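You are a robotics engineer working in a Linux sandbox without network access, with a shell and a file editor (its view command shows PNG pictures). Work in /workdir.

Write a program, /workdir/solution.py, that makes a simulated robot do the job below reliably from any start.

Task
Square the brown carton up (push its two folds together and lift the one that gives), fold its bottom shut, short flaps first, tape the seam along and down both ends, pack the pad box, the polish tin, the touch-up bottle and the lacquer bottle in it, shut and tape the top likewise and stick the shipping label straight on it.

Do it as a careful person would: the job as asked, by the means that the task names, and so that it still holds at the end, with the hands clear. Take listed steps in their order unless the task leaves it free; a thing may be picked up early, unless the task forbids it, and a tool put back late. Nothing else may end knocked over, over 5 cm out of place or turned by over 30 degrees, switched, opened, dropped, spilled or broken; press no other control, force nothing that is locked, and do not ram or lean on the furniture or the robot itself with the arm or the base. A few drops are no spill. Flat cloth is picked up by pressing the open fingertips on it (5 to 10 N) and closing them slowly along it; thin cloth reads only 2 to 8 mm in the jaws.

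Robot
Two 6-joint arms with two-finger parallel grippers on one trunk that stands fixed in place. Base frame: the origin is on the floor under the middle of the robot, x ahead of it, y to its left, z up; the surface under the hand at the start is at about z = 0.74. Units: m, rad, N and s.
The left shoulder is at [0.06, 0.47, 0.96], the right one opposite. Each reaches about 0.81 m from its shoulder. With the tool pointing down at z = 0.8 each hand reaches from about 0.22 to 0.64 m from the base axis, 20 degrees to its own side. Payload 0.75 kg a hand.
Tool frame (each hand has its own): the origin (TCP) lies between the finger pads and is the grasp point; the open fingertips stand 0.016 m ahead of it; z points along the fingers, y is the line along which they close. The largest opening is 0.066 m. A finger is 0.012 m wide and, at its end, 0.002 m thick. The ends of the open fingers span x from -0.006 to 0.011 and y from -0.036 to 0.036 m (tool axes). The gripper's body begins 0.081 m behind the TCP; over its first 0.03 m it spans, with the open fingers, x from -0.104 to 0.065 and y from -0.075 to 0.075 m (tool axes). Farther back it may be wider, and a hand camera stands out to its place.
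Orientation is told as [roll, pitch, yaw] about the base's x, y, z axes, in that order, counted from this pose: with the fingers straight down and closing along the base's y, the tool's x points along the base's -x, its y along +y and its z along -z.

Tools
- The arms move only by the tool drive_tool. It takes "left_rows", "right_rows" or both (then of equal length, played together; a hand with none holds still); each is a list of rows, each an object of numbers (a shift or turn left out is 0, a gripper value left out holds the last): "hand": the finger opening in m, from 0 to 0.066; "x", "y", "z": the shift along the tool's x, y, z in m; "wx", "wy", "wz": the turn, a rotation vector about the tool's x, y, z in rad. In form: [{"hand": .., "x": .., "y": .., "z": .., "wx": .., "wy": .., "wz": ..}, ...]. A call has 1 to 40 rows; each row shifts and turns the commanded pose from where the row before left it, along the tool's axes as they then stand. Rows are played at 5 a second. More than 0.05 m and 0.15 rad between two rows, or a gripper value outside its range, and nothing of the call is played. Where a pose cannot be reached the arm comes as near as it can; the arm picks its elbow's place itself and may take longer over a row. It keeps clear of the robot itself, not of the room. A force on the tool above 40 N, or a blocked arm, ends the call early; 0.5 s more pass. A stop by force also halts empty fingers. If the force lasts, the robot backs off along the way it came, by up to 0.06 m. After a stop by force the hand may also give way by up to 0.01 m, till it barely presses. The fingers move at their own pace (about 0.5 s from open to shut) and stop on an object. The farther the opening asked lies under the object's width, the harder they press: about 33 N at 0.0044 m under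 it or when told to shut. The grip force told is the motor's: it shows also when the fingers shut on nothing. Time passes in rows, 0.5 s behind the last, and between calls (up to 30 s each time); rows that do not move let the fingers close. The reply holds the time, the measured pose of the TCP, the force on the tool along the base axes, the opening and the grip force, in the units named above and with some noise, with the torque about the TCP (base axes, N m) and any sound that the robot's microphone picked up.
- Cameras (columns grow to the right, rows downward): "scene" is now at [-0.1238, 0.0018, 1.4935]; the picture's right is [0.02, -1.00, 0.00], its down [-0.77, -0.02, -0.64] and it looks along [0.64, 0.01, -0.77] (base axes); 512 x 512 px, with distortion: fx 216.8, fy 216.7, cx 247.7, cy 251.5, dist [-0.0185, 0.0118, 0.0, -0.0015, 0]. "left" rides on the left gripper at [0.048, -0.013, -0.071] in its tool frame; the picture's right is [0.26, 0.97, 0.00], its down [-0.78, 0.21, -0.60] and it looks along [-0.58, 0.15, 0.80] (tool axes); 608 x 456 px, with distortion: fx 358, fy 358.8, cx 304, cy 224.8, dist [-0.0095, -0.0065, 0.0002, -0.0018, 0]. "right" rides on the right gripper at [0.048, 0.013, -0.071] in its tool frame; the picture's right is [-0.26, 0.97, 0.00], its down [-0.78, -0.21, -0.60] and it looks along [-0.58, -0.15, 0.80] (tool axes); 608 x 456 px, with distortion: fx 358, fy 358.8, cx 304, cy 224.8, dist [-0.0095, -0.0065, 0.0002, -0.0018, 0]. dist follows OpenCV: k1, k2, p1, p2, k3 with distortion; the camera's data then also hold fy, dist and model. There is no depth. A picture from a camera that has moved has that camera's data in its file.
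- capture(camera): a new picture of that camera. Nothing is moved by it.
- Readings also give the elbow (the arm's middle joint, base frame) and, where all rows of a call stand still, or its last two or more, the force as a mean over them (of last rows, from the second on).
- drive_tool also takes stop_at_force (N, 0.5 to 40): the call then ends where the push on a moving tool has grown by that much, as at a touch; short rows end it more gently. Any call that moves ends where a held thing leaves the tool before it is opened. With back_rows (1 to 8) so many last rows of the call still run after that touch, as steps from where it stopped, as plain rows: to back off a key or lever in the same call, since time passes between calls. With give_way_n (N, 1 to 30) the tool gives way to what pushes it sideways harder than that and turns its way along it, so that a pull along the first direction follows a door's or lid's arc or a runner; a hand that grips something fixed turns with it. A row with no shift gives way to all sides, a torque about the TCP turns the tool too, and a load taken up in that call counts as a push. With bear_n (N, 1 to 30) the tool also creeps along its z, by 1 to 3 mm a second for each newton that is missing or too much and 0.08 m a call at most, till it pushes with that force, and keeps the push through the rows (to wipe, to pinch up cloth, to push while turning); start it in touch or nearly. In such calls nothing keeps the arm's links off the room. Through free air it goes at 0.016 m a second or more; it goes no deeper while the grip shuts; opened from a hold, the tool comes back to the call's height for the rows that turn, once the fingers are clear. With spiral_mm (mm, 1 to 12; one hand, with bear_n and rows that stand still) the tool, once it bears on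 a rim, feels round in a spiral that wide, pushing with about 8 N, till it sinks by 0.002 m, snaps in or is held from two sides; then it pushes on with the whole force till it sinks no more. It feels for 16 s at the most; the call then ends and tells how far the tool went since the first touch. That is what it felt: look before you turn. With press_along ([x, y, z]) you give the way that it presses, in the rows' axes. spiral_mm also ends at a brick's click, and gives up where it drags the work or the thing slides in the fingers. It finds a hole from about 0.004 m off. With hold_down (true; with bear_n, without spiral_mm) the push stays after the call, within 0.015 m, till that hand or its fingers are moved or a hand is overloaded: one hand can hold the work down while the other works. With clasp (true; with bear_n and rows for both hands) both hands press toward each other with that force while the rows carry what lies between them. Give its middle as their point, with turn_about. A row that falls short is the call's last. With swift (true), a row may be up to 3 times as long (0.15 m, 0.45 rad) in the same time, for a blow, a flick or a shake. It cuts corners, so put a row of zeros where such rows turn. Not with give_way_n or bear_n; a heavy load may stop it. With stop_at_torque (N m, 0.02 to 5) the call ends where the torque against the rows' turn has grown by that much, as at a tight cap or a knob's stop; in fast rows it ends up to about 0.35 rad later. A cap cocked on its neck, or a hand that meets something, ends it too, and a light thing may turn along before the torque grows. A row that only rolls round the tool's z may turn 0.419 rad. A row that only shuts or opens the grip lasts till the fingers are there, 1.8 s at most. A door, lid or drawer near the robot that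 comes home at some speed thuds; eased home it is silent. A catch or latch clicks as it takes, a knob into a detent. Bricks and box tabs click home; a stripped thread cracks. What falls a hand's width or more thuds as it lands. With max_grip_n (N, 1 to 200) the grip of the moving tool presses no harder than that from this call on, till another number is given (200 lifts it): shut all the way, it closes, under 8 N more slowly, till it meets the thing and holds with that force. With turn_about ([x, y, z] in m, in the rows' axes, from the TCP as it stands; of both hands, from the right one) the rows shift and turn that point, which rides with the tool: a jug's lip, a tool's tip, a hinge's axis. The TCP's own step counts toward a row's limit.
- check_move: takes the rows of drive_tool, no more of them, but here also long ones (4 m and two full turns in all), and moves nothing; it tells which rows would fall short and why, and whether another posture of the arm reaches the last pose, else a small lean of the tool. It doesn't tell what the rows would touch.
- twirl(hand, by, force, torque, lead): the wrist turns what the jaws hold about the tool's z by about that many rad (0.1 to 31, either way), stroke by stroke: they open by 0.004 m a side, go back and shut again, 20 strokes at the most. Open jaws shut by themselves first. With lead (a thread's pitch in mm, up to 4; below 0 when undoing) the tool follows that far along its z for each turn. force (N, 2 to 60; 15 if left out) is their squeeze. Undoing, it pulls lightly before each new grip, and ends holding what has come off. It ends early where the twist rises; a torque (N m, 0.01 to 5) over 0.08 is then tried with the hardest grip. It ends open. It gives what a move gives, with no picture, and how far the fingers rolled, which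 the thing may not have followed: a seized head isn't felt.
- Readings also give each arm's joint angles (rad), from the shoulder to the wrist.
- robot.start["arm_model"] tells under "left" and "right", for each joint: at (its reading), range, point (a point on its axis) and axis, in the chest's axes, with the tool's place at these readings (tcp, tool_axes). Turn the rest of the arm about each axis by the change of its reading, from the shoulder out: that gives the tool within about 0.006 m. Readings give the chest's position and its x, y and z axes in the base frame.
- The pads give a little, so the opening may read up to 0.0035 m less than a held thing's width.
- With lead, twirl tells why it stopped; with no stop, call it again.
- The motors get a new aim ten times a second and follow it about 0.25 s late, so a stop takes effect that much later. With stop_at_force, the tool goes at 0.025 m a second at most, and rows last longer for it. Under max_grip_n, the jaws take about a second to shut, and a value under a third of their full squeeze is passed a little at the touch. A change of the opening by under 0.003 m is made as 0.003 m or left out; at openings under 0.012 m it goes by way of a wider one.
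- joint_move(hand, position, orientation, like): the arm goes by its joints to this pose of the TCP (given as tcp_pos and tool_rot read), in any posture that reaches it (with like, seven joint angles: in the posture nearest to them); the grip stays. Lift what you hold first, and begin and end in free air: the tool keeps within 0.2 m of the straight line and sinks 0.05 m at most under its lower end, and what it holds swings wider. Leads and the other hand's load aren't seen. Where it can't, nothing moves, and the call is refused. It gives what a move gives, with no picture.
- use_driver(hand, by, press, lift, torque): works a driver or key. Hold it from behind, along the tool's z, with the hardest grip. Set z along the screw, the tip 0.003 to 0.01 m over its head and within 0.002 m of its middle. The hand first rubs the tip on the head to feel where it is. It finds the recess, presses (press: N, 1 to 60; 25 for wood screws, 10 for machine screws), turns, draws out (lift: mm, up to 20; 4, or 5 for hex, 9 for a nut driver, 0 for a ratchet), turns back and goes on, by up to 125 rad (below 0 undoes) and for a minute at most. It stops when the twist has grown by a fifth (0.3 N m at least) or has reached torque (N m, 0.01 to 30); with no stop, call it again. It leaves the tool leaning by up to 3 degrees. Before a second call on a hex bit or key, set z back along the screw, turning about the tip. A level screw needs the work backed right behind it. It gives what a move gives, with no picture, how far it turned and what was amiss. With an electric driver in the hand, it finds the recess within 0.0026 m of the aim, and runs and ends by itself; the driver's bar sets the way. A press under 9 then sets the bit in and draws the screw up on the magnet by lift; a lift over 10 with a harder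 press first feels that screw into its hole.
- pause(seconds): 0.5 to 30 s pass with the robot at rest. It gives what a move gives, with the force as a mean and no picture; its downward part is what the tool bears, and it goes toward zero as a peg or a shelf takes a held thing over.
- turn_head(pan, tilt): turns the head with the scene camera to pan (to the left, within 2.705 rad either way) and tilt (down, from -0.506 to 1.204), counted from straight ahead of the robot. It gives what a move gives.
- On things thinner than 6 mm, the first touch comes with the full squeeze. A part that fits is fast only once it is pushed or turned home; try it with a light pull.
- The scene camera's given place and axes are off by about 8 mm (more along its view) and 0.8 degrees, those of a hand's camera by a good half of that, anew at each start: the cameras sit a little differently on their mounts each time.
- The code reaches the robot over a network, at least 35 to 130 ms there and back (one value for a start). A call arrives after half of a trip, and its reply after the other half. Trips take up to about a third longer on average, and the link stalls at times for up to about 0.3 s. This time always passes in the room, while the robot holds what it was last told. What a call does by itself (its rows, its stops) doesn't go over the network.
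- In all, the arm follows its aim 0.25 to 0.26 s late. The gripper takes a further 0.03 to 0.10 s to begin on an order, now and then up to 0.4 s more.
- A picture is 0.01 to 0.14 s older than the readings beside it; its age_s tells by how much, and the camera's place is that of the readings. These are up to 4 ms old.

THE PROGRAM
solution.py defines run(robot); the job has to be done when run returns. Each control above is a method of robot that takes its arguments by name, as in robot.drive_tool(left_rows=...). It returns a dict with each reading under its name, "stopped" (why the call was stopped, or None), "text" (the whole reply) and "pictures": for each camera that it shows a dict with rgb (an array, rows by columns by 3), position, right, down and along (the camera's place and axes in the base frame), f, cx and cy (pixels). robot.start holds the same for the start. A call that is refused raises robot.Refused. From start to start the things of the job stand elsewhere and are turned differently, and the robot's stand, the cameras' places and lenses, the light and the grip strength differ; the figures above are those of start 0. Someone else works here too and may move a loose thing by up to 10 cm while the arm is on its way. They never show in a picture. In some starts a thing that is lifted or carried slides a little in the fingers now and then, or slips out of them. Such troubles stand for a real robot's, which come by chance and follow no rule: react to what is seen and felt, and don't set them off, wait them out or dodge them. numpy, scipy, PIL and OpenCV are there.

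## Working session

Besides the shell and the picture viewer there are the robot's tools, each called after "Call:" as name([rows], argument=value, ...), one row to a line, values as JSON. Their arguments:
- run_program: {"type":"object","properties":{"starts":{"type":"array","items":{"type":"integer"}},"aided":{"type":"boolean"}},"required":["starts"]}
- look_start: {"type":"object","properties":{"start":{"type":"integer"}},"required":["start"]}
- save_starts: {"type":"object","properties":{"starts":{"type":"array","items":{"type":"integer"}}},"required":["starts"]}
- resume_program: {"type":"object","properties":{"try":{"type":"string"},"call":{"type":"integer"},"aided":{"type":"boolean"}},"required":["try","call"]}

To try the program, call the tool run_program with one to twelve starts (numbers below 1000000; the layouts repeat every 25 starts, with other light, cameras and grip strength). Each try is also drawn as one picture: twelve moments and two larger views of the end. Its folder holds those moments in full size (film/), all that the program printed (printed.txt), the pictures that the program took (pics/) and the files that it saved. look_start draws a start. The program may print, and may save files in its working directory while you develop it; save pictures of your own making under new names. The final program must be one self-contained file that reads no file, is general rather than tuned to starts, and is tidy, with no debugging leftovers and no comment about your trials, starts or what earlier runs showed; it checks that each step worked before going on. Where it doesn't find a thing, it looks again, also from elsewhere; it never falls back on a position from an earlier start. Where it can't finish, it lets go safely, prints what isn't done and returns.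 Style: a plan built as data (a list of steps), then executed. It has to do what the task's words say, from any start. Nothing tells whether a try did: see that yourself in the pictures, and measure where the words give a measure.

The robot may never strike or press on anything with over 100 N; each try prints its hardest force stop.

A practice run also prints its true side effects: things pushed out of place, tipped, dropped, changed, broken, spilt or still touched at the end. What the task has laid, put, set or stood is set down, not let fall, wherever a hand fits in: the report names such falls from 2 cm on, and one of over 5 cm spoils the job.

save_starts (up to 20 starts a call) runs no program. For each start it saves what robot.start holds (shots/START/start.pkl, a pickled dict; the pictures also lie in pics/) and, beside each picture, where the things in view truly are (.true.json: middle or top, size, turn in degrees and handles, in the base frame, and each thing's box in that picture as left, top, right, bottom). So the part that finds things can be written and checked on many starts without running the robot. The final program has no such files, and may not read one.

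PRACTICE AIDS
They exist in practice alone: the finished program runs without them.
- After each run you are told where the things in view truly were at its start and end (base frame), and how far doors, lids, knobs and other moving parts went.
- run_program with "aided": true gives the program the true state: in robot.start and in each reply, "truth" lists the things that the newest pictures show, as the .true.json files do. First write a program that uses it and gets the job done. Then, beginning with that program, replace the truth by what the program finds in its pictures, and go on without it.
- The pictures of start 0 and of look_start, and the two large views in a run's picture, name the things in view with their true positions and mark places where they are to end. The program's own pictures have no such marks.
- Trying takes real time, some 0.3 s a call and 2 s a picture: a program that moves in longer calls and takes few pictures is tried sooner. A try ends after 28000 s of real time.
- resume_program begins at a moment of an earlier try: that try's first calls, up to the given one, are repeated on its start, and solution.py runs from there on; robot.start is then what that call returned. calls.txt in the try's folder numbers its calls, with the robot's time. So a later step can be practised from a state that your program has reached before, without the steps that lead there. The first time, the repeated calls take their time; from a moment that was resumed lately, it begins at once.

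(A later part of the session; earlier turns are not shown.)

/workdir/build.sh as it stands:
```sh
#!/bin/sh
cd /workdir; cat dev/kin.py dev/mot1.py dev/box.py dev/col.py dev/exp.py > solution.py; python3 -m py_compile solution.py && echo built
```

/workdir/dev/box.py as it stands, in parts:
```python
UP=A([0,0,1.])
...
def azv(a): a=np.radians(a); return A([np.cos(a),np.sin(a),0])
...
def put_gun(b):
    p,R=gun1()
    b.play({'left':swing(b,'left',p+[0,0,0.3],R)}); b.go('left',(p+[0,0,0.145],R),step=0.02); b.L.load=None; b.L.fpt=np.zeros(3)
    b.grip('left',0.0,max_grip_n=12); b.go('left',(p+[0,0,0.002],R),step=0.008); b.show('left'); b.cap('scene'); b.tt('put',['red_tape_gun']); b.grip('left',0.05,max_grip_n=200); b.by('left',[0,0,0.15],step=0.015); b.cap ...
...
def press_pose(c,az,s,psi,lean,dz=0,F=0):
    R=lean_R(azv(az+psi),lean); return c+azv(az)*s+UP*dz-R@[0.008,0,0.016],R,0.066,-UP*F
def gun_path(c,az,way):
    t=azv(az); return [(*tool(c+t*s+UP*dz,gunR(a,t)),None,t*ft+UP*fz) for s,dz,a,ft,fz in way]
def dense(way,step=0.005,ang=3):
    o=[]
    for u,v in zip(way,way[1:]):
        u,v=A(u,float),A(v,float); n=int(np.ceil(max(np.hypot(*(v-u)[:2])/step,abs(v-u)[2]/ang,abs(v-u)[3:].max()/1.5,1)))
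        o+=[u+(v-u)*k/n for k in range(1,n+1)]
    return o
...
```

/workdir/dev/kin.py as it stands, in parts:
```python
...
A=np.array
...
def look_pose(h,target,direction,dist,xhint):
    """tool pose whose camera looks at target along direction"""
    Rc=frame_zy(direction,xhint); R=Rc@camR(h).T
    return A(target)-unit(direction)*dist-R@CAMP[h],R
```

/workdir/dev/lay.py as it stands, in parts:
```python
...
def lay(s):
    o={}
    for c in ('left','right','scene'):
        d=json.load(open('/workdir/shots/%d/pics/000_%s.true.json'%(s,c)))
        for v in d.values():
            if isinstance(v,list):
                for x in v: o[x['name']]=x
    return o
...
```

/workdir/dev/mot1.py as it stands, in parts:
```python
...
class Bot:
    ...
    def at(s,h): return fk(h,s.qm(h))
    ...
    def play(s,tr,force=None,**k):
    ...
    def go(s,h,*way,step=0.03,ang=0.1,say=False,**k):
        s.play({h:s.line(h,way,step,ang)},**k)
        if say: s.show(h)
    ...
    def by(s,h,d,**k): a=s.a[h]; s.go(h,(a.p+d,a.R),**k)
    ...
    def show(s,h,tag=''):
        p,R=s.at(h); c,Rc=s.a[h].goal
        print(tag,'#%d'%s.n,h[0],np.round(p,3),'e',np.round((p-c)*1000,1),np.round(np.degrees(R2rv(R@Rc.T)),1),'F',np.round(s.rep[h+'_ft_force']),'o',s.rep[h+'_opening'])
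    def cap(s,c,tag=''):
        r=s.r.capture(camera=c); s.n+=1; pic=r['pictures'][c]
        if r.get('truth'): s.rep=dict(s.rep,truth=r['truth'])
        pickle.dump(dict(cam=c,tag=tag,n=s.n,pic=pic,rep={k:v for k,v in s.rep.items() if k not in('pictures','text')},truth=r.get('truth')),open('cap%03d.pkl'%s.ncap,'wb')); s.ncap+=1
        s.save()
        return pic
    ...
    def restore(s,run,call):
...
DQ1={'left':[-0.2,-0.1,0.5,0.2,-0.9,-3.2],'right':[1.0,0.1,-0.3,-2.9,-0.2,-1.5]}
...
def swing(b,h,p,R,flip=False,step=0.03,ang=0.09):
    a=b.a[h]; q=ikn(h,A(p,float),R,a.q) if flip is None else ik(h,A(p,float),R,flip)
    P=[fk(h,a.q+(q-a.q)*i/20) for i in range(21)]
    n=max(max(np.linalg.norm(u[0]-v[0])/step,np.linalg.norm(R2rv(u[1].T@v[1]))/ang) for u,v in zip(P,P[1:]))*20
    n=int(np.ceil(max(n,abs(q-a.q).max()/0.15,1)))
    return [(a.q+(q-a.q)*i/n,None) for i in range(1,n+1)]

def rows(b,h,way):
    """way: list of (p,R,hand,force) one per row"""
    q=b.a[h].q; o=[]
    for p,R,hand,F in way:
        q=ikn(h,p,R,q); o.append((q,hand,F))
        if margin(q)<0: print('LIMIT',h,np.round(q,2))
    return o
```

View /workdir/start0/pics/000_scene.png

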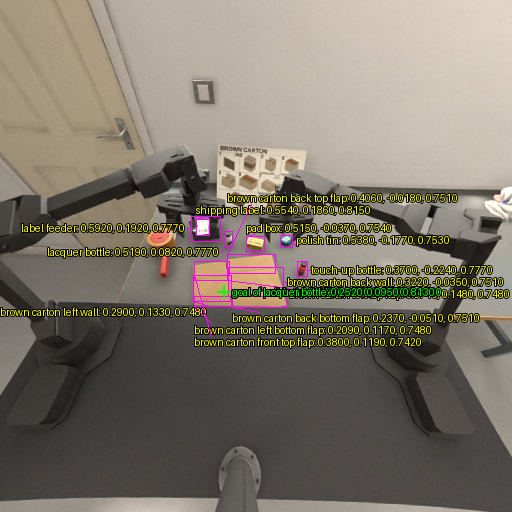

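```bash
cd /workdir && cat dev/sq.py dev/vis0.py dev/cal2.py dev/lay.py dev/mont.py; sed -n '/^def run/,$p' runs/032_start1/solution.py; sed -n '/^def run/,$p' runs/030_start1/solution.py; sed -n '/^def run/,$p' runs/029_start1/solution.py; sed -n '/^def run/,$p' runs/026_start1/solution.py
```

```text
X=0.363; TIP=A([-0.005,0,0.016]); M=0.35
def W(v): return A([X,v[0],v[1]])
def V(v): return A([0,v[0],v[1]])
def geo(sB,th,psi=0,dL=0.0,dR=0.0,rest=2,F=None,out=0,more=1.0,eL=None,eR=None):
    eL=eL or np.interp(th,[25,70],[70,43]); RL=D(0,eL-90,-90); e=eR or np.interp(th,[8,40],[65,90]); RR=D(0,e-90,90); e=np.radians(e)
    t,ps=np.radians([th,psi]); f=t-ps; B=A([sB,0.743]); Aa=B+0.2*A([np.cos(ps),np.sin(ps)]); w=A([-np.cos(f),np.sin(f)]); n=A([np.sin(f),np.cos(f)]); C=B+0.14*w
    c=C-[0.003,-0.0005]; r=c-dR*A([-np.cos(e),np.sin(e)])-[out,0]
    l=Aa+dL*w+0.003*n if dL else A([Aa[0]+0.003,0.739+0.012*np.cos(np.radians(eL))])
    d=unit(l-c); lever=max((0.2*np.sin(t)*(0.14-dL))/np.linalg.norm(l-c),1e-3)
    if F is None: F=(M/lever+more)*np.clip((th-rest)/42,0,1)
    return (W(l)-RL@TIP,RL,None,-F*V(d)),(W(r)-RR@TIP,RR,None,F*V(d))
def sweep(b,states,tag):
    b.play({'left':rows(b,'left',[s[0] for s in states]),'right':rows(b,'right',[s[1] for s in states])}); b.show('left'); b.show('right'); b.cap('scene',tag); b.tt(tag)
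class Cam:
    def __init__(s,pic):
        s.rgb=pic['rgb']; s.p=A(pic['position'],float); M=np.c_[pic['right'],pic['down'],pic['along']]
        U,_,V=np.linalg.svd(M); s.R=U@V; s.f=A([pic['f'],pic['fy']]); s.c=A([pic['cx'],pic['cy']]); s.dist=A(pic['dist'],float)
        s.K=A([[s.f[0],0,s.c[0]],[0,s.f[1],s.c[1]],[0,0,1]])
    def proj(s,P,p=None,R=None):
        p=s.p if p is None else p; R=s.R if R is None else R
        X=(A(P,float)-p)@R; z=np.maximum(X[...,2],1e-3); x=np.clip(X[...,0]/z,-3,3); y=np.clip(X[...,1]/z,-3,3); r=np.minimum(x*x+y*y,2.5)
        k1,k2,p1,p2,k3=s.dist; g=1+k1*r+k2*r*r
        return np.stack([x*g+2*p1*x*y+p2*(r+2*x*x),y*g+p1*(r+2*y*y)+2*p2*x*y],-1)*s.f+s.c
    def ray(s,uv):
        n=cv2.undistortPoints(A(uv,float).reshape(-1,1,2),s.K,s.dist).reshape(-1,2); return np.c_[n,np.ones(len(n))]@s.R.T
    def onz(s,uv,z):
        d=s.ray(uv); return s.p+d*((z-s.p[2])/d[:,2])[:,None]
def loadall(f):
    o=[];f=open(f,'rb')
    while 1:
        try:o.append(pickle.load(f))
        except EOFError: return o
import glob
def caps(n,st=''): return [pickle.load(open(f,'rb')) for f in sorted(glob.glob(glob.glob('/workdir/runs/%03d_start%s*'%(n,st))[0]+'/cap*.pkl'))]
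np.set_printoptions(suppress=True,linewidth=200)
CAL1={'left':(np.radians([-0.2,-0.1,0.5,0.2,-0.9,-3.2]),np.radians([-0.1,0.2,0.6]),A([-2,-2,8])*1e-3),'right':(np.radians([1.0,0.1,-0.3,-2.9,-0.2,-1.5]),np.radians([-0.5,0.6,0.1]),A([2,-2,-2])*1e-3)}
def calcam(d,CAL=CAL1):
    c=Cam(d['pic']); h=d['cam']
    if h=='scene': return c
    pt,Rt=pose(d['rep'],h); q0=q6(d['rep'],h); q=min([ik(h,pt,Rt),ik(h,pt,Rt,True)],key=lambda q:abs(q-q0).max()); dq,dr,dp=CAL[h]; p,R=fk(h,q+dq)
    c.p=p+R@(Rt.T@(c.p-pt)+dp); c.R=R@Rt.T@c.R@rv2R(dr); c.tcp=(p,R); return c
def rect(c,o,u,v,nu,nv,res,grid=0.01):
    U,V=np.meshgrid(np.arange(nu)*res,np.arange(nv)*res); P=A(o)+U[...,None]*A(u)+V[...,None]*A(v); uv=c.proj(P).astype(np.float32)
    im=cv2.remap(np.ascontiguousarray(c.rgb[:,:,::-1]),uv[...,0],uv[...,1],cv2.INTER_CUBIC); im=(255*(im/255.)**0.7).astype(np.uint8)
    g=round(grid/res)
    for i in range(0,nu,g):
        for j in range(0,nv,g): cv2.circle(im,(i,j),1 if i%(5*g) or j%(5*g) else 2,(0,255,255) if i%(5*g) or j%(5*g) else (255,0,0),-1)
    return im
exec(open('/workdir/dev/kin.py').read()); exec(open('/workdir/dev/vis0.py').read())
from scipy.optimize import least_squares
def axes(h,q):
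    s=SG[h]; p,R,e,w=fk(h,q,True); Ra=Rz(s*q[0]); Rf=Ra@Ry(q[1]+q[2]); R4=Rf@Rz(s*q[3])
    return [(SH[h],A([0,0,s])),(SH[h],Ra[:,1]),(e,Ra[:,1]),(w,s*Rf[:,2]),(w,R4[:,1]),(w,s*R[:,2])]
def grav(h,q):
    p,R,e,w=fk(h,q,True); ms=[(0.8,SH[h]+(e-SH[h])*0.68,1),(0.32,e+(w-e)*0.35,2),(0.41,e+(w-e)*0.8,3),(0.12,w+R[:,2]*0.045,4),(0.6,w+R[:,2]*0.105-R[:,0]*0.015,5)]
    return A([sum(np.cross(c-o,[0,0,-9.81*m])@a for m,c,k in ms if k>=j) for j,(o,a) in enumerate(axes(h,q))])
if __name__=='__main__':
 for st in(1,2):
  D_=pickle.load(open('/tmp/cal%d.pkl'%st,'rb'))
  for h in('left','right'):
    V=[x for x in D_ if x['cam']==h and x['n']>0.85*x['N'] and x['n']>60]
    for x in V:
        c=Cam.__new__(Cam); c.f,c.c,c.dist=x['intr']; x['c']=c
        pt,Rt=pose(x['rep'],h); x['q']=ik(h,pt,Rt); x['cp']=Rt.T@(x['p0']-pt); x['cR']=Rt.T@x['R0']; x['g']=grav(h,x['q'])
    def model(x,th,mode):
        q=x['q']+th[:6]
        if mode>=1: q=q+np.r_[0,th[12:17]]*x['g']
        if mode>=2: q=q+np.r_[0,th[17:22]]*np.tanh(x['g']/0.03)
        p,R=fk(h,q)
        if mode>=3: Rb=rv2R(th[22:25]); p=SH[h]+Rb@(p-SH[h])+th[25:28]; R=Rb@R
        return p+R@(x['cp']+th[9:12]),R@x['cR']@rv2R(th[6:9])
    for mode,n in((0,12),(1,17),(2,22),(3,28)):
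        sg=np.r_[[.05]*6,[.01]*3,[.004]*3,.01,.01,.05,.05,.2,[.02]*5,[.02]*3,[.01]*3][:n]
        f=lambda th:np.concatenate([((x['c'].proj(x['pts'],*model(x,th,mode))-x['tg'])*x['nr']).sum(1) for x in V]+[th/sg*2])
        r=least_squares(f,np.zeros(n),loss='soft_l1',x_scale=sg); th=r.x
        print(st,h,len(V),mode,'med',np.round(np.median(abs(r.fun)),2),'rms',np.round(r.fun.std(),2),'dq',np.round(np.degrees(th[:6]),1),'cam',np.round(np.degrees(th[6:9]),1),np.round(th[9:12]*1e3),'flex',np.round(np.degrees(th[12:17]),1),'play',np.round(np.degrees(th[17:22]),1),np.round(np.degrees(th[22:25]),1),np.round(th[25:]*1e3))
import json,glob,numpy as np,cv2
def lay(s):
    o={}
    for c in ('left','right','scene'):
        d=json.load(open('/workdir/shots/%d/pics/000_%s.true.json'%(s,c)))
        for v in d.values():
            if isinstance(v,list):
                for x in v: o[x['name']]=x
    return o
if __name__=='__main__':
    ims=[]
    for s in range(25):
        o=lay(s); im=np.full((210,345,3),255,np.uint8)
        P=lambda x,y:(int((0.65-y)*300),int((0.85-x)*300))
        def box(c,yaw,x0,x1,y0,y1,col):
            a=np.radians(yaw); R=np.array([[np.cos(a),-np.sin(a)],[np.sin(a),np.cos(a)]])
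            cv2.fillPoly(im,[np.array([P(*(c[:2]+R@p)) for p in ([x0,y0],[x1,y0],[x1,y1],[x0,y1])])],col)
        for x in np.arange(.2,.81,.1): cv2.line(im,P(x,.65),P(x,-.5),(230,230,230))
        for y in np.arange(-.5,.61,.1): cv2.line(im,P(.15,y),P(.85,y),(230,230,230) if abs(y)>.01 else (150,150,150))
        for n,x in o.items():
            if 'size' not in x or 'centre' not in x: continue
            c=np.array(x['centre']); a,b=x['size'][0]/2,x['size'][1]/2
            if n=='brown carton': box(c,x['yaw'],-.1,.24,-.121,.121,(120,180,220))
            elif n=='red tape gun': box(c,x['yaw'],-.153,-.02,-.029,-.009,(0,0,255)); box(c,x['yaw'],-.02,.09,-.05,.062,(0,140,255)); box(c,x['yaw'],.09,.153,-.062,-.025,(0,140,255))
            else: box(c,x['yaw'],-a,a,-b,b,{'pad box':(0,220,220),'polish tin':(160,160,0),'touch-up bottle':(0,0,200),'lacquer bottle':(200,0,200),'shipping label':(0,200,0)}.get(n,(60,60,60)))
        cv2.putText(im,str(s),(3,14),0,.5,0); cv2.rectangle(im,(0,0),(344,209),0); ims.append(im)
    cv2.imwrite('/tmp/m.png',np.vstack([np.hstack(ims[i:i+5]) for i in range(0,25,5)]))
import sys,pickle,glob,cv2,numpy as np
run=glob.glob('/workdir/runs/%03d_*'%int(sys.argv[1]))[0]
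sc=float(sys.argv[2]); cols=int(sys.argv[3])
fs=sorted(glob.glob(run+'/cap*.pkl'))
idx=[int(a) for a in sys.argv[4:]] or range(len(fs))
ims=[]
for i in idx:
    d=pickle.load(open(fs[i],'rb')); im=np.ascontiguousarray(d['pic']['rgb'][:,:,::-1])
    if d['cam']!='scene': im=cv2.rotate(im,cv2.ROTATE_180)
    else: im=cv2.resize(im[130:358,96:400],(608,456),interpolation=cv2.INTER_CUBIC)
    im=cv2.resize(im,None,fx=sc,fy=sc,interpolation=cv2.INTER_AREA if sc<1 else cv2.INTER_CUBIC)
    cv2.putText(im,'%d %s %s'%(i,d['cam'][0],d['tag']),(4,14),0,0.45,(0,255,255),1); ims.append(im)
while len(ims)%cols: ims.append(ims[0]*0)
cv2.imwrite('/tmp/m.png',np.vstack([np.hstack(ims[i:i+cols]) for i in range(0,len(ims),cols)]))
def run(robot):
    b=Bot(robot,DQ1); sB=-0.016; b.restore('030',31); M=0.25; X=0.356; O=0.05
    def C(t): t=np.radians(t); return A([X,sB-0.14*np.cos(t),0.743+0.14*np.sin(t)])
    def force(t,rest,Fz):
        m=M/0.14*np.clip((t-rest)/45,0,1.8); t=np.radians(t)
        Fy=(m+Fz*np.cos(t))/np.sin(t)
        return A([0,Fy,-Fz]) if Fy>0 or t<1.6 else A([0,0,m/np.cos(t)])
    def right(t,Fz,rest=44,up=0):
        rho=np.interp(t,[120,150],[14,32]); RR=D(rho,0,0); f=np.radians(t)
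        p2=C(t)+[0,O-0.003,0.003]-RR@[0,O/2,0.016]
        p1=C(t)+0.009*A([0,np.cos(f),-np.sin(f)])+0.003*A([0,-np.sin(f),-np.cos(f)])-RR@[0,-O/2,0.016]
        k=np.interp(t,[95,125],[0,1])
        return p2*(1-k)+p1*k+A([0,-1,1])*up,RR,None,force(t,rest,Fz)
    b.play({'right':rows(b,'right',[right(t,7) for t in np.arange(126,135.1,1.5)])}); b.show('right'); b.cap('scene'); b.tt(135)
    b.wait(25); b.tt('held')
    b.play({'right':rows(b,'right',[right(t,5,rest=85) for t in np.arange(133,109,-3)])}); b.show('right'); b.tt(110)
    for t0,t1 in ((107,96),(95,86),(85,76),(74,60)):
        b.play({'right':rows(b,'right',[right(t,np.interp(t,[85,110],[0,5]),rest=85,up=np.interp(t,[65,100],[0.012,0])) for t in np.arange(t0,t1,-3)])}); b.show('right'); b.cap('scene'); b.tt(t1)
    b.by('right',[0,-0.01,0.06]); b.cap('scene'); b.tt('free')
    b.wait(20); b.tt('later')
def run(robot):
    b=Bot(robot,DQ1); sB=-0.017; b.restore('027',24); M=0.25; X=0.356; O=0.05
    def C(t): t=np.radians(t); return A([X,sB-0.14*np.cos(t),0.743+0.14*np.sin(t)])
    def force(t,rest,Fz):
        m=M/0.14*np.clip((t-rest)/45,0,1.8); t=np.radians(t)
        Fy=(m+Fz*np.cos(t))/np.sin(t)
        return A([0,Fy,-Fz]) if Fy>0 or t<1.6 else A([0,0,m/np.cos(t)])
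    def right(t,Fz,rest=44,up=0):
        rho=np.interp(t,[120,150],[14,32]); RR=D(rho,0,0); f=np.radians(t)
        p2=C(t)+[0,O-0.003,0.003]-RR@[0,O/2,0.016]
        p1=C(t)+0.009*A([0,np.cos(f),-np.sin(f)])+0.003*A([0,-np.sin(f),-np.cos(f)])-RR@[0,-O/2,0.016]
        k=np.interp(t,[95,125],[0,1])
        return p2*(1-k)+p1*k+A([0,-1,1])*up,RR,None,force(t,rest,Fz)
    r=right(44,0); RR=r[1]
    b.go('right',(b.Rt.p+[0,-0.01,0.08],b.Rt.R,O),(r[0]+[0,-0.01,0.04],RR)); b.go('right',(r[0]+[0,-0.01,0.003],RR),r[:2],step=0.006); b.tt()
    ts=np.arange(44,84,3); rr=[right(t,np.interp(t,[44,50,70,83],[0,2,3,7])) for t in ts]
    b.play({'right':rows(b,'right',rr),'left':[(b.L.q,None,A([0,-r[3][1]*0.6,0])) for r in rr]}); b.show('right'); b.cap('scene'); b.tt(83)
    b.go('left',(b.L.p+[0,0.02,0.02],b.L.R),([X,0.35,1.0],b.L.R),force=dict(left=[0,0,0])); b.tt('left away')
    b.play({'right':rows(b,'right',[right(t,7) for t in np.arange(85,126,3)])}); b.show('right'); b.cap('scene'); b.tt(124)
    for t0,t1 in ((127,152),(154,178)):
        b.play({'right':rows(b,'right',[right(t,7) for t in np.arange(t0,t1,2.5)])}); b.show('right'); b.cap('scene'); b.tt(t1)
    b.wait(20); b.tt('held')
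    b.play({'right':rows(b,'right',[right(t,5,rest=85) for t in np.arange(174,118,-3)])}); b.show('right'); b.tt(120)
    b.play({'right':rows(b,'right',[right(t,np.interp(t,[85,110],[0,5]),rest=85,up=np.interp(t,[65,90],[0.01,0])) for t in np.arange(117,64,-3)])}); b.show('right'); b.cap('scene'); b.tt('rest')
    b.wait(20); b.tt('later')
def run(robot):
    b=Bot(robot,DQ1); sB=-0.017; b.restore('027',24); M=0.25; X=0.356
    RR=D(10,0,0); RL=D(0,-25,-90)
    def C(t): t=np.radians(t); return A([X,sB-0.14*np.cos(t),0.743+0.14*np.sin(t)])
    def force(t,rest,Fz):
        m=M/0.14*np.clip((t-rest)/45,0,1.6); t=np.radians(t)
        Fy=(m+Fz*np.cos(t))/np.sin(t)
        return A([0,Fy,-Fz])
    def right(t,Fz):
        return C(t)+[0,0.061,0.003]-RR@[0,0.033,0.016],RR,None,force(t,44,Fz)
    def left(t,Fz):
        F=force(t,44,Fz)
        if F[1]<0: F=A([0,0,-M/0.14*1.5/abs(np.cos(np.radians(t)))])
        return C(t)+[0,0.16,0.003]-RL@[0.007,0,0.016],RL,None,F
    r=right(44,0)
    b.go('right',(b.Rt.p+[0,-0.01,0.08],b.Rt.R),(r[0]+[0,-0.01,0.04],RR)); b.go('right',(r[0]+[0,-0.01,0.003],RR),r[:2],step=0.006); b.tt()
    ts=np.arange(44,84,3); rr=[right(t,np.interp(t,[44,50,70,83],[0,2,3,7])) for t in ts]
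    b.play({'right':rows(b,'right',rr),'left':[(b.L.q,None,A([0,-r[3][1]*0.6,0])) for r in rr]}); b.show('right'); b.cap('scene'); b.tt(83)
    b.go('left',(b.L.p+[0,0.02,0.02],b.L.R),([X,0.25,0.95],b.L.R),force=dict(left=[0,0,0])); b.tt('left away')
    b.play({'right':rows(b,'right',[right(t,8) for t in np.arange(85,101,3)])}); b.show('right'); b.cap('scene'); b.tt(100)
    l=left(100,0); b.go('left',(l[0]+[0,0,0.04],RL),(l[0]+[0,0,0.005],RL)); b.go('left',l[:2],force=dict(left=[0,0,-6])); b.show('left')
    b.go2([l[:2]],[(b.Rt.p+[0,-0.005,0.01],RR),(b.Rt.p+[0,-0.1,0.08],RR)],step=0.015,force=dict(right=[0,0,0],left=left(100,8)[3])); b.tt('right away')
    for t0,t1 in ((103,131),(133,156),(158,177)):
        b.play({'left':rows(b,'left',[left(t,7) for t in np.arange(t0,t1,3)])}); b.show('left'); b.cap('scene'); b.tt(t1)
def run(robot):
    b=Bot(robot,DQ1); sB=-0.015
    b.sync('left',[0.33,0.3,0.95],D(0,0,-45)); b.sync('right',[0.33,-0.2,0.95],D(0,0,45))
    R1=D(0,-20,-90)
    b.go('left',([X,0.262,0.85],R1),([X,0.262,0.78],R1)); b.go('left',([X,0.262,0.758],R1),step=0.006); b.go('left',([X,0.196,0.758],R1),step=0.008)
    l,r=geo(sB,2); RL=l[1]; RR=r[1]; r0=r[0]
    b.go2([l[:2]],[(r0+[0,-0.015,0.08],RR),(r0+[0,-0.015,0.02],RR)],step=0.025)
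    b.go('right',(r0+[0,-0.015,0.0],RR),(r0,RR),step=0.006)
    sweep(b,[geo(sB,2,F=f) for f in np.linspace(0,20,8)],'push')
    FF=lambda t:np.interp(t,[3,10,20,30,45,58,88],[20,18,10,7,6,5.5,4])
    sweep(b,[geo(sB,t,F=FF(t)) for t in np.r_[3,4,5,6,8,10,np.arange(13,30,3)]],'28')
    sweep(b,[geo(sB,t,F=FF(t)) for t in np.arange(31,62,3)],'61')
    sweep(b,[geo(sB,t,F=FF(t)) for t in np.arange(64,89,3)],'88')
    sweep(b,[geo(sB,t,rest=36,eL=43,eR=90) for t in np.arange(85,50,-3)],'52')
    sweep(b,[geo(sB,t,rest=36,eL=43,eR=90,out=np.interp(t,[25,40],[0.02,0])) for t in np.arange(49,24,-3)],'rest')
    b.wait(5); b.tt()
```

```bash
cd /workdir && cut -c1-230 runs/050_start1/printed.txt; sed -n '/^def run/,$p' runs/050_start1/solution.py; echo; cut -c1-230 runs/053_start1/printed.txt | tail -48
```

```text
beyond roller [0.3281 0.2165 0.9124]  #159 l [0.326 0.323 1.07 ] e [ 3.7  2.3 -5.6] [ 2.3 -0.1  0.2] F [ 7. -5. -1.] o 0.0216
  T#160 beyond fb=90 kb=90 lw=89 rb=90 rw=89 c [0.257, 0.079, 0.861] y-88 t90 red_tape_gun [0.326, 0.276, 1.05] y-87 t91
-0.02 roller [0.3265 0.2156 0.8863]  #161 l [0.325 0.323 1.043] e [ 2.6  2.  -4.2] [ 2.1 -0.2 -0.1] F [-2.  1.  2.] o 0.0216
  T#162 -0.02 fb=90 kb=90 lw=89 rb=90 rw=89 c [0.257, 0.079, 0.861] y-88 t90 red_tape_gun [0.325, 0.276, 1.023] y-87 t91
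   > 163 heard: rip
press roller [0.3226 0.1973 0.8895]  #163 l [0.323 0.309 1.043] e [-0.2 -1.9 -4.1] [ 0.5  0.2 -0.3] F [-4.  6. -9.] o 0.0216
  T#164 press fb=90 kb=90 lw=89 rb=90 rw=89 c [0.257, 0.079, 0.861] y-88 t90 red_tape_gun [0.322, 0.262, 1.024] y-88 t90
-0.045 roller [0.321  0.1964 0.8661]  #165 l [0.322 0.307 1.02 ] e [-1.4 -3.2 -2.2] [ 0.6 -0.1 -1. ] F [-2. -1.  1.] o 0.0216
  T#166 -0.045 fb=90 kb=90 lw=89 rb=90 rw=89 c [0.257, 0.079, 0.861] y-88 t90 red_tape_gun [0.32, 0.261, 1.0] y-88 t91
   > 167 heard: snap
a52 roller [0.3237 0.1973 0.8656]  #167 l [0.325 0.287 1.033] e [ 1.  -1.1 -3.6] [ 0.2  0.4 -0.1] F [-4. 10. -8.] o 0.0218
  T#168 a52 fb=90 kb=90 lw=89 rb=90 rw=89 c [0.257, 0.079, 0.861] y-88 t90 red_tape_gun [0.323, 0.243, 1.007] y-88 t90
a60 roller [0.3267 0.1982 0.8665]  #169 l [0.328 0.263 1.045] e [ 2.9 -0.8 -2.6] [0.3 0.1 0.2] F [-3. 11. -8.] o 0.0218
  T#170 a60 fb=90 kb=90 lw=89 rb=90 rw=89 c [0.257, 0.079, 0.861] y-88 t90 red_tape_gun [0.326, 0.225, 1.012] y-88 t90
a68 roller [0.3304 0.1998 0.87  ]  #171 l [0.33  0.241 1.055] e [4.5 2.1 0.4] [-0.1 -0.5  0.5] F [-2. 13. -4.] o 0.0221
  T#172 a68 fb=90 kb=90 lw=89 rb=90 rw=89 c [0.257, 0.079, 0.861] y-88 t90 red_tape_gun [0.328, 0.207, 1.018] y-88 t90
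off roller [0.3277 0.2256 0.8678]  #174 l [0.329 0.264 1.054] e [ 3.9  0.3 -1.2] [ 0.7 -0.2  0.3] F [  4. -10.  -2.] o 0.0221
  T#175 off fb=90 kb=90 lw=89 rb=90 rw=89 c [0.257, 0.08, 0.861] y-88 t90 red_tape_gun [0.326, 0.231, 1.016] y-89 t90
up roller [0.3262 0.2463 0.9895]  #176 l [0.326 0.309 1.169] e [ 3.2 -0.3 -3.7] [1.2 0.2 1. ] F [ 2. -3. -9.] o 0.0221
  T#177 up fb=90 kb=90 lw=89 rb=90 rw=89 c [0.257, 0.08, 0.861] y-88 t90 red_tape_gun [0.324, 0.272, 1.136] y-88 t90
  T#181 above fb=90 kb=90 lw=89 rb=90 rw=89 c [0.257, 0.08, 0.861] y-88 t90 red_tape_gun [0.409, 0.384, 0.792] y1 t4
  T#186 put fb=90 kb=90 lw=89 rb=90 rw=89 c [0.257, 0.08, 0.861] y-88 t90 red_tape_gun [0.407, 0.381, 0.769] y1 t0
def run(robot):
    b=Bot(robot,DQ1); b.restore('049',158); c=A([.328,.083,.9145]); t=azv(92)
    def g(s,dz,a): return tool(c+t*s+UP*dz,gunR(a,t))
    def st(tag):
        p,R=b.at('left'); print(tag,'roller',np.round(p+R@b.L.fpt,4),end=' '); b.show('left'); b.cap('right',tag); b.tt(tag,['red_tape_gun'])
    b.go('left',g(0.125,0.008,44),step=0.004,force={'left':t*2}); st('beyond')
    b.go('left',g(0.125,-0.02,44),step=0.004,force={'left':-UP*2}); st('-0.02')
    b.go('left',g(0.115,-0.02,44),step=0.004,force={'left':-UP*2-t*4}); st('press')
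    b.go('left',g(0.115,-0.045,44),step=0.004); st('-0.045')
    for a in (52,60,68):
        b.go('left',g(0.115,-0.045,a),ang=0.04); st('a%d'%a)
    b.push(left=[0,0,0]); b.go('left',g(0.14,-0.045,68),step=0.005); st('off'); b.go('left',g(0.16,0.08,60),step=0.015); st('up')
    b.go('left',g(0.16,0.12,60),step=0.015)
    put_gun(b)
    b.play({'left':swing(b,'left',*look_pose('left',c+t*0.1-0.04*UP,[0.1,-1,-1.0],0.2,[0,-1,1]))}); b.cap('left')

  T#101 caged lb=85 lw=91 rb=83 rw=91 c [0.258, 0.086, 0.861] y-97 t90
 #104 l [0.378 0.13  0.902] e [-1.9 -1.  -1. ] [ 0.1  0.3 -0.3] F [2. 1. 6.] o 0.066
 #104 r [ 0.303 -0.07   0.905] e [-1.6  1.2  1.6] [ 0.1 -0.1  0.3] F [ 5.  7. -6.] o 0.066
  T#105 yawed lb=85 lw=92 rb=83 rw=92 c [0.295, 0.087, 0.861] y-144 t90
  T#107 free lb=85 lw=92 rb=83 rw=92 c [0.294, 0.087, 0.861] y-145 t90
  T#113 long fb=90 kb=89 lb=89 lw=89 rb=89 rw=89 c [0.299, 0.085, 0.861] y-144 t90
  T#116 rest fb=52 kb=52 lb=88 lw=88 rb=88 rw=88 c [0.297, 0.088, 0.861] y-144 t90
 #128 l [0.36  0.365 1.043] e [-1.5  1.6 -2.7] [0.  0.1 0.3] F [  2.  -1. -10.] o 0.0216
  T#129 gun fb=52 kb=52 lb=88 lw=88 rb=88 rw=88 c [0.297, 0.088, 0.861] y-144 t90 red_tape_gun [0.403, 0.383, 1.017] y2 t41
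near roller s,n,z [-0.1354  0.001  -0.0458]  #133 l [ 0.184 -0.093  1.053] e [ 0.   1.  -0.4] [-0.1  0.3  0.1] F [  2. -22.   0.] o 0.0216
  T#134 near fb=52 kb=52 lb=88 lw=88 rb=88 rw=88 c [0.297, 0.088, 0.861] y-144 t90 red_tape_gun [0.169, -0.092, 0.998] y42 t89
 #136 r [0.386 0.064 0.934] e [-4.1 -0.   1.4] [-0.3  0.4  0.5] F [ 6.  9. 24.] o 0.065
held roller s,n,z [-0.1351  0.0009 -0.0445]  #136 l [ 0.184 -0.092  1.055] e [0.2 1.5 0.9] [-0.3  0.2  0.1] F [  1. -16.  -0.] o 0.0216
  T#137 held fb=90 kb=90 lb=90 lw=88 rb=90 rw=88 c [0.296, 0.088, 0.861] y-144 t90 red_tape_gun [0.168, -0.091, 1.0] y41 t89
pressed roller s,n,z [-0.1158  0.0017 -0.045 ]  #138 l [ 0.199 -0.081  1.054] e [-0.5  1.2  0.4] [-0.1  0.4  0. ] F [ -2. -18.  -4.] o 0.0216
  T#139 pressed fb=90 kb=90 lb=90 lw=88 rb=90 rw=88 c [0.296, 0.088, 0.861] y-144 t90 red_tape_gun [0.184, -0.08, 0.999] y43 t89
   > 140 heard: rip, rip
on top roller s,n,z [-0.0822  0.0031  0.0129]  #140 l [ 0.227 -0.059  1.113] e [-1.2  2.6  1.9] [-0.6  0.6  0.6] F [  2. -18.   8.] o 0.0216
  T#141 on top fb=90 kb=90 lb=90 lw=88 rb=90 rw=88 c [0.296, 0.088, 0.861] y-144 t90 red_tape_gun [0.211, -0.059, 1.058] y42 t89
   > 142 heard: rip
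left alone roller s,n,z [-0.0815  0.0037  0.0129]  #143 l [ 0.227 -0.058  1.113] e [-1.   3.1  1.8] [-0.5  0.6  0.6] F [  2. -15.   5.] o 0.0216
  T#144 left alone fb=90 ft=2 kb=90 lb=90 lw=88 rb=90 rw=88 c [0.296, 0.089, 0.861] y-144 t90 red_tape_gun [0.212, -0.058, 1.057] y43 t89
   > 145 heard: rip, rip, rip, rip, rip
far roller s,n,z [0.094  0.0013 0.0104]  #145 l [0.514 0.149 1.083] e [0.6 3.4 1.1] [ 0.6 -1.2  0.3] F [-15.   4.  -2.] o 0.0216
  T#146 far fb=90 kb=90 lb=90 lw=88 rb=90 rw=88 c [0.296, 0.088, 0.861] y-144 t90 red_tape_gun [0.466, 0.125, 1.06] y-145 t90
held roller s,n,z [0.0946 0.0011 0.0104]  #148 l [0.514 0.149 1.083] e [1.1 3.5 1.2] [ 0.5 -1.3  0.2] F [-12.   2.  -2.] o 0.0216
  T#149 held fb=90 ft=2 kb=90 lb=90 lw=88 rb=90 rw=88 c [0.296, 0.089, 0.861] y-144 t90 red_tape_gun [0.466, 0.125, 1.06] y-145 t90
down roller s,n,z [ 0.1102  0.0003 -0.0384]  #150 l [0.53  0.159 1.033] e [-5.1 -2.9  7.5] [ 0.  -0.5 -0.2] F [9. 1. 0.] o 0.0218
  T#151 down fb=90 ft=1 kb=90 lb=90 lw=88 rb=90 rw=88 c [0.296, 0.089, 0.861] y-144 t90 red_tape_gun [0.482, 0.135, 1.008] y-145 t90
   > 152 heard: snap
cut roller s,n,z [ 0.1123 -0.0019 -0.0391]  #152 l [0.498 0.134 1.056] e [-1.6 -1.2  5.6] [-0.6 -0.2 -0.1] F [21. -4. -1.] o 0.0218
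  T#153 cut fb=90 ft=1 kb=90 lb=90 lw=88 rb=90 rw=88 c [0.296, 0.089, 0.861] y-144 t90 red_tape_gun [0.457, 0.116, 1.02] y-146 t90
done roller s,n,z [ 0.1369 -0.0016  0.0357]  #156 l [0.516 0.148 1.132] e [1.1 1.1 6. ] [-0.3 -0.4  0.3] F [-16.   7. -12.] o 0.0218
  T#157 done fb=90 ft=1 kb=90 lb=90 lw=88 rb=90 rw=88 c [0.296, 0.089, 0.861] y-144 t90 red_tape_gun [0.475, 0.129, 1.095] y-146 t89
 #163 l [0.36  0.364 0.772] e [-0.8  0.1  3.5] [-0.1 -0.6  0.7] F [ 2. -1.  3.] o 0.0221
  T#164 put fb=90 ft=1 kb=90 lb=90 rb=90 rw=88 c [0.296, 0.089, 0.861] y-144 t90 red_tape_gun [0.408, 0.382, 0.773] y2 t2
  T#167 put fb=90 ft=1 kb=90 lb=90 rb=90 rw=88 c [0.296, 0.089, 0.861] y-144 t90 red_tape_gun [0.408, 0.379, 0.769] y4 t0
```

```bash
cd /workdir && cat > dev/exp.py <<'E'
def run(robot):
    b=Bot(robot,DQ1); b.restore('053',149); c=A([.342,.03,.9145]); az=36; t=azv(az)
    def st(tag):
        p,R=b.at('left'); r=p+R@b.L.fpt-c; print(tag,'roller s,n,z',np.round([r@t,r@azv(az+90),r[2]],4),end=' '); b.show('left')
    cur=[(0.088,0.012,43,1,-8)]
    def gun(*way):
        b.play({'left':rows(b,'left',gun_path(c,az,dense(cur+list(way))))}); cur[0]=way[-1]; st(way[-1])
    gun((0.1,0.012,35,1,-6))
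    gun((0.112,0.010,35,2,0),(0.123,0.006,35,2,0),(0.123,-0.012,35,0,-1))
    gun((0.115,-0.012,35,-5,-1))
    gun((0.115,-0.03,35,-5,-2))
    gun((0.115,-0.045,35,-5,-2))
    gun((0.115,-0.055,35,-5,-2))
    gun((0.115,-0.055,45,-5,0))
    gun((0.115,-0.055,52,-5,0))
    gun((0.115,-0.055,58,-5,0))
    gun((0.115,-0.055,58,0,0),(0.135,-0.05,58,0,0),(0.135,0.03,58,0,0))
    b.play({'right':rows(b,'right',[press_pose(c,az,-0.05,30,30,z,f) for z,f in ((0,7),(0,0),(0.01,0),(0.03,0))])}); b.go('right',press_pose(c-azv(az+90)*0.16,az,-0.03,30,30,0.05)[:2])
    b.by('left',[0,0,0.08]); put_gun(b); b.by('left',[0,0,0.1])
    b.play({'left':swing(b,'left',*look_pose('left',c+azv(az)*0.1-0.04*UP,[-.45,-1,-0.9],0.22,[-.3,-1,1]))}); b.cap('left')
E
./build.sh
```

```text
built
```

Call:
resume_program(try="053_start1", call=149, aided=true)

```text
start 1: the program crashed; ended at 485 s after 12 calls; force stops 0; side effects: parcel gun is still touched; picture: runs/055_start1/film.png
truly, at the start (base frame, m): brown carton middle [0.363, 0.145, 0.742], turned -90.0 degrees; pad box middle [0.604, 0.056, 0.754], turned 46.0 degrees; brown carton inside top [0.318, 0.145, 0.813], turned -90.0 degrees; polish tin middle [0.437, -0.235, 0.753], turned 12.0 degrees; touch-up bottle middle [0.598, -0.302, 0.777], turned -30.0 degrees; lacquer bottle middle [0.612, -0.198, 0.777], turned -174.0 degrees; shipping label middle [0.576, 0.24, 0.815], turned -90.0 degrees; brown carton back wall middle [0.363, 0.005, 0.751], turned to 178.0 degrees (shut 90.0, open 0.0); brown carton back bottom flap middle [0.277, 0.005, 0.751], turned to 0.0 degrees (shut 90.0, open 0.0); brown carton left bottom flap middle [0.28, 0.175, 0.748], turned to 0.0 degrees (shut 90.0,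 open 0.0); brown carton back top flap middle [0.449, 0.005, 0.751], turned to 0.0 degrees (shut 90.0, open 0.0); brown carton left wall middle [0.363, 0.175, 0.748], turned to 2.0 degrees (shut 90.0, open 0.0); brown carton front bottom flap middle [0.277, 0.145, 0.742], turned to 0.0 degrees (shut 90.0, open 0.0); brown carton left top flap middle [0.445, 0.175, 0.748], turned to 0.0 degrees (shut 90.0, open 0.0); brown carton front top flap middle [0.449, 0.145, 0.742], turned to 0.0 degrees (shut 90.0, open 0.0); red tape gun middle [0.406, 0.384, 0.769], turned 2.0 degrees
truly, at the end (base frame, m): brown carton middle [0.297, 0.089, 0.861], turned -144.0 degrees; pad box middle [0.604, 0.056, 0.754], turned 46.0 degrees; brown carton inside top [0.339, 0.031, 0.906], turned -144.0 degrees; polish tin middle [0.437, -0.235, 0.753], turned 12.0 degrees; touch-up bottle middle [0.598, -0.302, 0.777], turned -30.0 degrees; shipping label middle [0.576, 0.24, 0.815], turned -90.0 degrees; red tape gun middle [0.473, 0.129, 1.094], turned -146.0 degrees; brown carton back bottom flap middle [0.357, 0.0, 0.912], turned to 90.3 degrees (shut 90.0, open 0.0); brown carton back wall middle [0.378, -0.029, 0.861], turned to 91.5 degrees (shut 90.0, open 0.0); brown carton right bottom flap middle [0.284, -0.009, 0.908], turned to 90.0 degrees (shut 90.0, open 0.0); brown carton left bottom flap middle [0.39, 0.07, 0.908], turned to 90.0 degrees (shut 90.0, open 0.0); brown carton front bottom flap middle [0.317, 0.061, 0.912], turned to 90.3 degrees (shut 90.0, open 0.0); brown carton right wall middle [0.255, -0.03, 0.861], turned to 88.5 degrees (shut 90.0, open 0.0); brown carton back top flap middle [0.378, -0.029, 0.775], turned to 0.2 degrees (shut 90.0, open 0.0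); brown carton left wall middle [0.42, 0.09, 0.861], turned to 88.5 degrees (shut 90.0, open 0.0); brown carton right top flap middle [0.255, -0.029, 0.779], turned to -0.0 degrees (shut 90.0, open 0.0)
truly, parts that move: brown carton back wall turns from 90 (shut) to 0 (open) degrees: 178 at the start, 87.4 to 178 on the way, 91.5 at the end; brown carton back bottom flap turns from 90 (shut) to 0 (open) degrees: 0 at the start, 0 to 90.3 on the way, 90.3 at the end; brown carton left bottom flap turns from 90 (shut) to 0 (open) degrees: 0 at the start, 0 to 90 on the way, 90 at the end; brown carton back top flap turns from 90 (shut) to 0 (open) degrees: 0 at the start, -0.1 to 3.2 on the way, 0.2 at the end; brown carton left wall turns from 90 (shut) to 0 (open) degrees: 2 at the start, 2 to 92.6 on the way, 88.5 at the end; brown carton front bottom flap turns from 90 (shut) to 0 (open) degrees: 0 at the start, -0.6 to 90.3 on the way, 90.3 at the end; brown carton left top flap turns from 90 (shut) to 0 (open) degrees: 0 at the start, 0 to 0 on the way, 0 at the end; brown carton front top flap turns from 90 (shut) to 0 (open) degrees: 0 at the start, -1.4 to 2.2 on the way, 1.6 at the end
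.544 0.173 1.059] e [ 4.2  8.4 -4.8] [ 1.4 -2.8 -0. ] F [-18.   4.  -8.] o 0.0216
(0.123, -0.012, 35, 0, -1) roller s,n,z [ 0.1265 -0.0006 -0.0093]  #151 l [0.559 0.181 1.044] e [0.9 2.3 4.2] [ 0.2 -0.6  0.5] F [ 1.  0. -0.] o 0.0216
(0.115, -0.012, 35, -5, -1) roller s,n,z [ 0.1115 -0.0016 -0.0109]  #152 l [0.55  0.169 1.042] e [-1.7 -4.4  1.6] [ 0.1 -0.2 -0.5] F [26. -3. -4.] o 0.0218
   > 153 heard: rip
(0.115, -0.03, 35, -5, -2) roller s,n,z [ 0.1104 -0.0004 -0.0251]  #153 l [0.548 0.17  1.028] e [-3.4 -4.2  5.4] [ 0.1 -0.2 -0.4] F [14.  0. -2.] o 0.0218
   > 154 heard: rip
(0.115, -0.045, 35, -5, -2) roller s,n,z [ 0.1101  0.0004 -0.044 ]  #154 l [0.548 0.169 1.009] e [-3.9 -4.6  1.8] [ 0.2 -0.3 -0.8] F [-4.  4. -1.] o 0.0218
(0.115, -0.055, 35, -5, -2) roller s,n,z [ 0.1097  0.0006 -0.0519]  #155 l [0.547 0.169 1.001] e [-4.6 -4.5  4.1] [ 0.2 -0.4 -0.7] F [4. 3. 1.] o 0.0218
(0.115, -0.055, 45, -5, 0) roller s,n,z [ 0.1057 -0.0008 -0.0483]  #156 l [0.525 0.154 1.025] e [-5.8 -4.6  5.4] [-0.7  0.4 -0.2] F [24. -3. -4.] o 0.0221
   > 157 heard: snap
(0.115, -0.055, 52, -5, 0) roller s,n,z [ 0.1074 -0.     -0.0484]  #157 l [0.51  0.143 1.037] e [-4.6 -3.1  5.4] [-0.7  0.4 -0.4] F [23. -3. -2.] o 0.0221
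(0.115, -0.055, 58, -5, 0) roller s,n,z [ 0.1091 -0.0012 -0.0478]  #158 l [0.496 0.133 1.047] e [-3.1 -2.7  6.5] [-0.6  0.3 -0.2] F [22. -3. -1.] o 0.0221
(0.135, 0.03, 58, 0, 0) roller s,n,z [ 0.1343 -0.0002  0.0351]  #159 l [0.513 0.148 1.131] e [-2.4  0.3  5.5] [-0.3 -0.6  0. ] F [-17.   6. -12.] o 0.0221
Traceback (most recent call last):
  File "solution.py", line 343, in run
    b.by('left',[0,0,0.08]); put_gun(b); b.by('left',[0,0,0.1])
    ~~~~^^^^^^^^^^^^^^^^^^^
  File "solution.py", line 129, in by
    def by(s,h,d,**k): a=s.a[h]; s.go(h,(a.p+d,a.R),**k)
                                 ~~~~^^^^^^^^^^^^^^^^^^^
  File "solution.py", line 124, in go
    s.play({h:s.line(h,way,step,ang)},**k)
              ~~~~~~^^^^^^^^^^^^^^^^
  File "solution.py", line 90, in line
    q=ikn(h,p+(p1-p)*i/n,R@rv2R(rv*i/n),q); out.append((q,hand))
  File "solution.py", line 58, in ikn
    if not qs: raise RuntimeError('no ik %s %s'%(h,p))
               ^^^^^^^^^^^^^^^^^^^^^^^^^^^^^^^^^^^^^^^
RuntimeError: no ik left [0.51543272 0.14735377 1.20566062]
```

```bash
cd /workdir
cat > /tmp/g.py <<'E'
import sys; sys.path.insert(0,'/workdir/dev')
from lay import *
for s in range(25):
    o=lay(s); r=[]
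    for n in ('brown carton','pad box','polish tin','touch-up bottle','lacquer bottle','shipping label','red tape gun'):
        if n not in o: r.append('%-26s'%'-'); continue
        c=o[n]['centre']; d=min(np.hypot(c[0]-.06,abs(c[1])-.47),9)
        r.append('%.2f %5.2f y%4d %s%.2f   '%(c[0],c[1],o[n]['yaw'],'L' if c[1]>0 else 'R',d))
    print('%2d'%s,''.join(x[:22] for x in r))
print(lay(1)['shipping label'],lay(1)['label feeder'] if 'label feeder' in lay(1) else lay(0)['label feeder'])
print({n:x.get('size') for n,x in lay(0).items() if 'flap' not in n})
E
python /tmp/g.py
```

```text
 0 0.30  0.10 y -79 L0.440.52 -0.04 y  75 R0.630.54 -0.18 y 131 R0.560.37 -0.22 y  67 R0.400.52  0.08 y 141 L0.600.55  0.19 y -81 L0.57-                     
 1 0.36  0.14 y -90 L0.440.60  0.06 y  46 L0.680.44 -0.23 y  12 R0.440.60 -0.30 y -30 R0.560.61 -0.20 y-174 R0.620.58  0.24 y -90 L0.560.41  0.38 y   2 L0.36
 2 0.36  0.08 y-109 L0.490.60 -0.13 y-170 R0.640.48 -0.24 y   7 R0.480.59 -0.03 y  13 R0.690.53 -0.05 y-132 R0.630.58  0.23 y -75 L0.570.41  0.42 y  -5 L0.36
 3 0.42  0.17 y -76 L0.470.62  0.20 y-136 L0.620.64 -0.12 y-149 R0.680.63  0.12 y 172 L0.670.72  0.24 y 172 L0.700.60  0.34 y -78 L0.560.43  0.53 y  -3 L0.38
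 4 0.42  0.18 y -88 L0.460.66  0.11 y  16 L0.700.47 -0.13 y 111 R0.530.58 -0.07 y  57 R0.660.61 -0.22 y-180 R0.600.64  0.22 y -72 L0.63-                     
 5 0.36  0.09 y-111 L0.490.57  0.01 y-117 L0.680.48 -0.11 y-166 R0.550.56  0.12 y  62 L0.610.50 -0.20 y -92 R0.520.54  0.24 y -92 L0.540.41  0.38 y   2 L0.36
 6 0.29  0.07 y -77 L0.460.58 -0.07 y -78 R0.650.52 -0.17 y 170 R0.550.58 -0.26 y-125 R0.560.50 -0.05 y  -3 R0.610.54  0.10 y -78 L0.60-                     
 7 -                     0.61 -0.12 y 127 R0.650.42 -0.23 y  91 R0.440.42 -0.12 y  38 R0.500.62  0.10 y -42 L0.680.52  0.24 y -67 L0.520.41  0.43 y   6 L0.35
 8 0.36  0.14 y -90 L0.440.48 -0.17 y-108 R0.520.62 -0.09 y-137 R0.680.55 -0.19 y -20 R0.570.66  0.13 y 110 L0.690.58  0.24 y -90 L0.560.41  0.38 y   2 L0.36
 9 0.36  0.04 y -90 L0.520.41 -0.25 y-169 R0.420.62 -0.27 y -21 R0.590.60 -0.12 y-132 R0.640.52 -0.30 y  28 R0.490.58  0.14 y -90 L0.610.41  0.28 y   2 L0.39
10 -                     0.40 -0.12 y 180 R0.480.57  0.14 y  -1 L0.610.57 -0.30 y  51 R0.540.54 -0.13 y -23 R0.580.58  0.24 y -90 L0.56-                     
11 0.36  0.04 y -90 L0.520.57 -0.04 y 166 R0.670.64 -0.18 y  14 R0.650.45 -0.25 y 166 R0.450.53 -0.29 y -30 R0.500.58  0.14 y -90 L0.610.41  0.28 y   2 L0.39
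12 -                     0.56 -0.09 y  87 R0.630.44 -0.28 y  48 R0.420.60 -0.20 y -90 R0.610.54 -0.29 y -31 R0.510.62  0.19 y -90 L0.630.42  0.30 y   4 L0.40
13 -                     0.36 -0.25 y 100 R0.380.43 -0.12 y -12 R0.510.55  0.13 y -47 L0.590.58 -0.07 y  48 R0.660.57  0.24 y -88 L0.56-                     
14 -                     0.49 -0.34 y  94 R0.450.57 -0.11 y  43 R0.630.61 -0.28 y  -2 R0.580.42 -0.25 y   0 R0.430.58  0.19 y -90 L0.590.41  0.33 y   2 L0.37
15 0.41  0.12 y -91 L0.500.62 -0.12 y-173 R0.660.66 -0.19 y   7 R0.660.57  0.02 y -15 L0.680.48 -0.18 y 155 R0.510.63  0.24 y -90 L0.610.46  0.38 y   2 L0.41
16 -                     0.53 -0.13 y-103 R0.580.66  0.15 y 105 L0.680.62 -0.08 y 116 R0.680.56  0.03 y 126 L0.660.58  0.29 y -90 L0.550.41  0.43 y   2 L0.35
17 0.36  0.14 y -90 L0.440.61  0.04 y -83 L0.700.46 -0.14 y 115 R0.520.61 -0.20 y  51 R0.610.53  0.12 y-103 L0.580.58  0.24 y -90 L0.560.41  0.38 y   2 L0.36
18 -                     0.36 -0.31 y -85 R0.340.54 -0.15 y  80 R0.570.46 -0.23 y  57 R0.470.53 -0.32 y 167 R0.490.51  0.11 y -50 L0.580.46  0.33 y   7 L0.42
19 0.41  0.17 y-104 L0.460.53 -0.11 y  66 R0.590.60 -0.24 y   9 R0.590.60  0.16 y  23 L0.620.60 -0.13 y-151 R0.640.64  0.27 y -83 L0.620.44  0.41 y   6 L0.39
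20 0.35  0.07 y-105 L0.500.55 -0.10 y-172 R0.610.48 -0.30 y 114 R0.450.51  0.03 y 138 L0.630.51 -0.18 y -91 R0.540.55  0.23 y -91 L0.550.43  0.38 y  -1 L0.38
21 -                     0.33 -0.16 y  88 R0.410.45 -0.30 y  80 R0.420.51 -0.30 y 173 R0.480.59  0.05 y 121 L0.680.57  0.22 y -82 L0.57-                     
22 0.36  0.04 y -90 L0.520.51 -0.32 y 171 R0.480.65 -0.15 y -68 R0.670.42 -0.22 y -90 R0.440.54 -0.02 y 153 R0.660.58  0.14 y -90 L0.610.41  0.28 y   2 L0.39
23 0.36  0.14 y -90 L0.440.55 -0.22 y 161 R0.550.55  0.08 y 136 L0.630.42 -0.20 y  52 R0.450.52 -0.05 y -15 R0.620.58  0.24 y -90 L0.560.41  0.38 y   2 L0.36
24 -                     0.41 -0.27 y  58 R0.400.57  0.07 y  89 L0.640.51 -0.17 y  64 R0.540.51 -0.08 y 110 R0.600.54  0.22 y -92 L0.540.44  0.38 y  -3 L0.39
{'name': 'shipping label', 'centre': [0.576, 0.24, 0.815], 'size': [0.076, 0.09, 0.0], 'yaw': -90.0, 'tilt': 0, 'foot_top_z': [0.814, 0.816], 'box': [203, 223, 219, 237]} {'name': 'label feeder', 'centre': [0.592, 0.192, 0.777], 'size': [0.12, 0.118, 0.075], 'yaw': -81.0, 'tilt': 0, 'foot_top_z': [0.74, 0.815], 'box': [191, 216, 220, 241]}
{'brown carton': [0.2, 0.101, 0.004], 'pad box': [0.07, 0.042, 0.028], 'brown carton inside': [0.188, 0.128], 'polish tin': [0.052, 0.052, 0.026], 'touch-up bottle': [0.03, 0.029, 0.074], 'lacquer bottle': [0.03, 0.029, 0.074], 'shipping label': [0.076, 0.09, 0.0], 'brown carton back wall': None, 'brown carton left wall': None, 'label feeder': [0.12, 0.118, 0.075]}
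```

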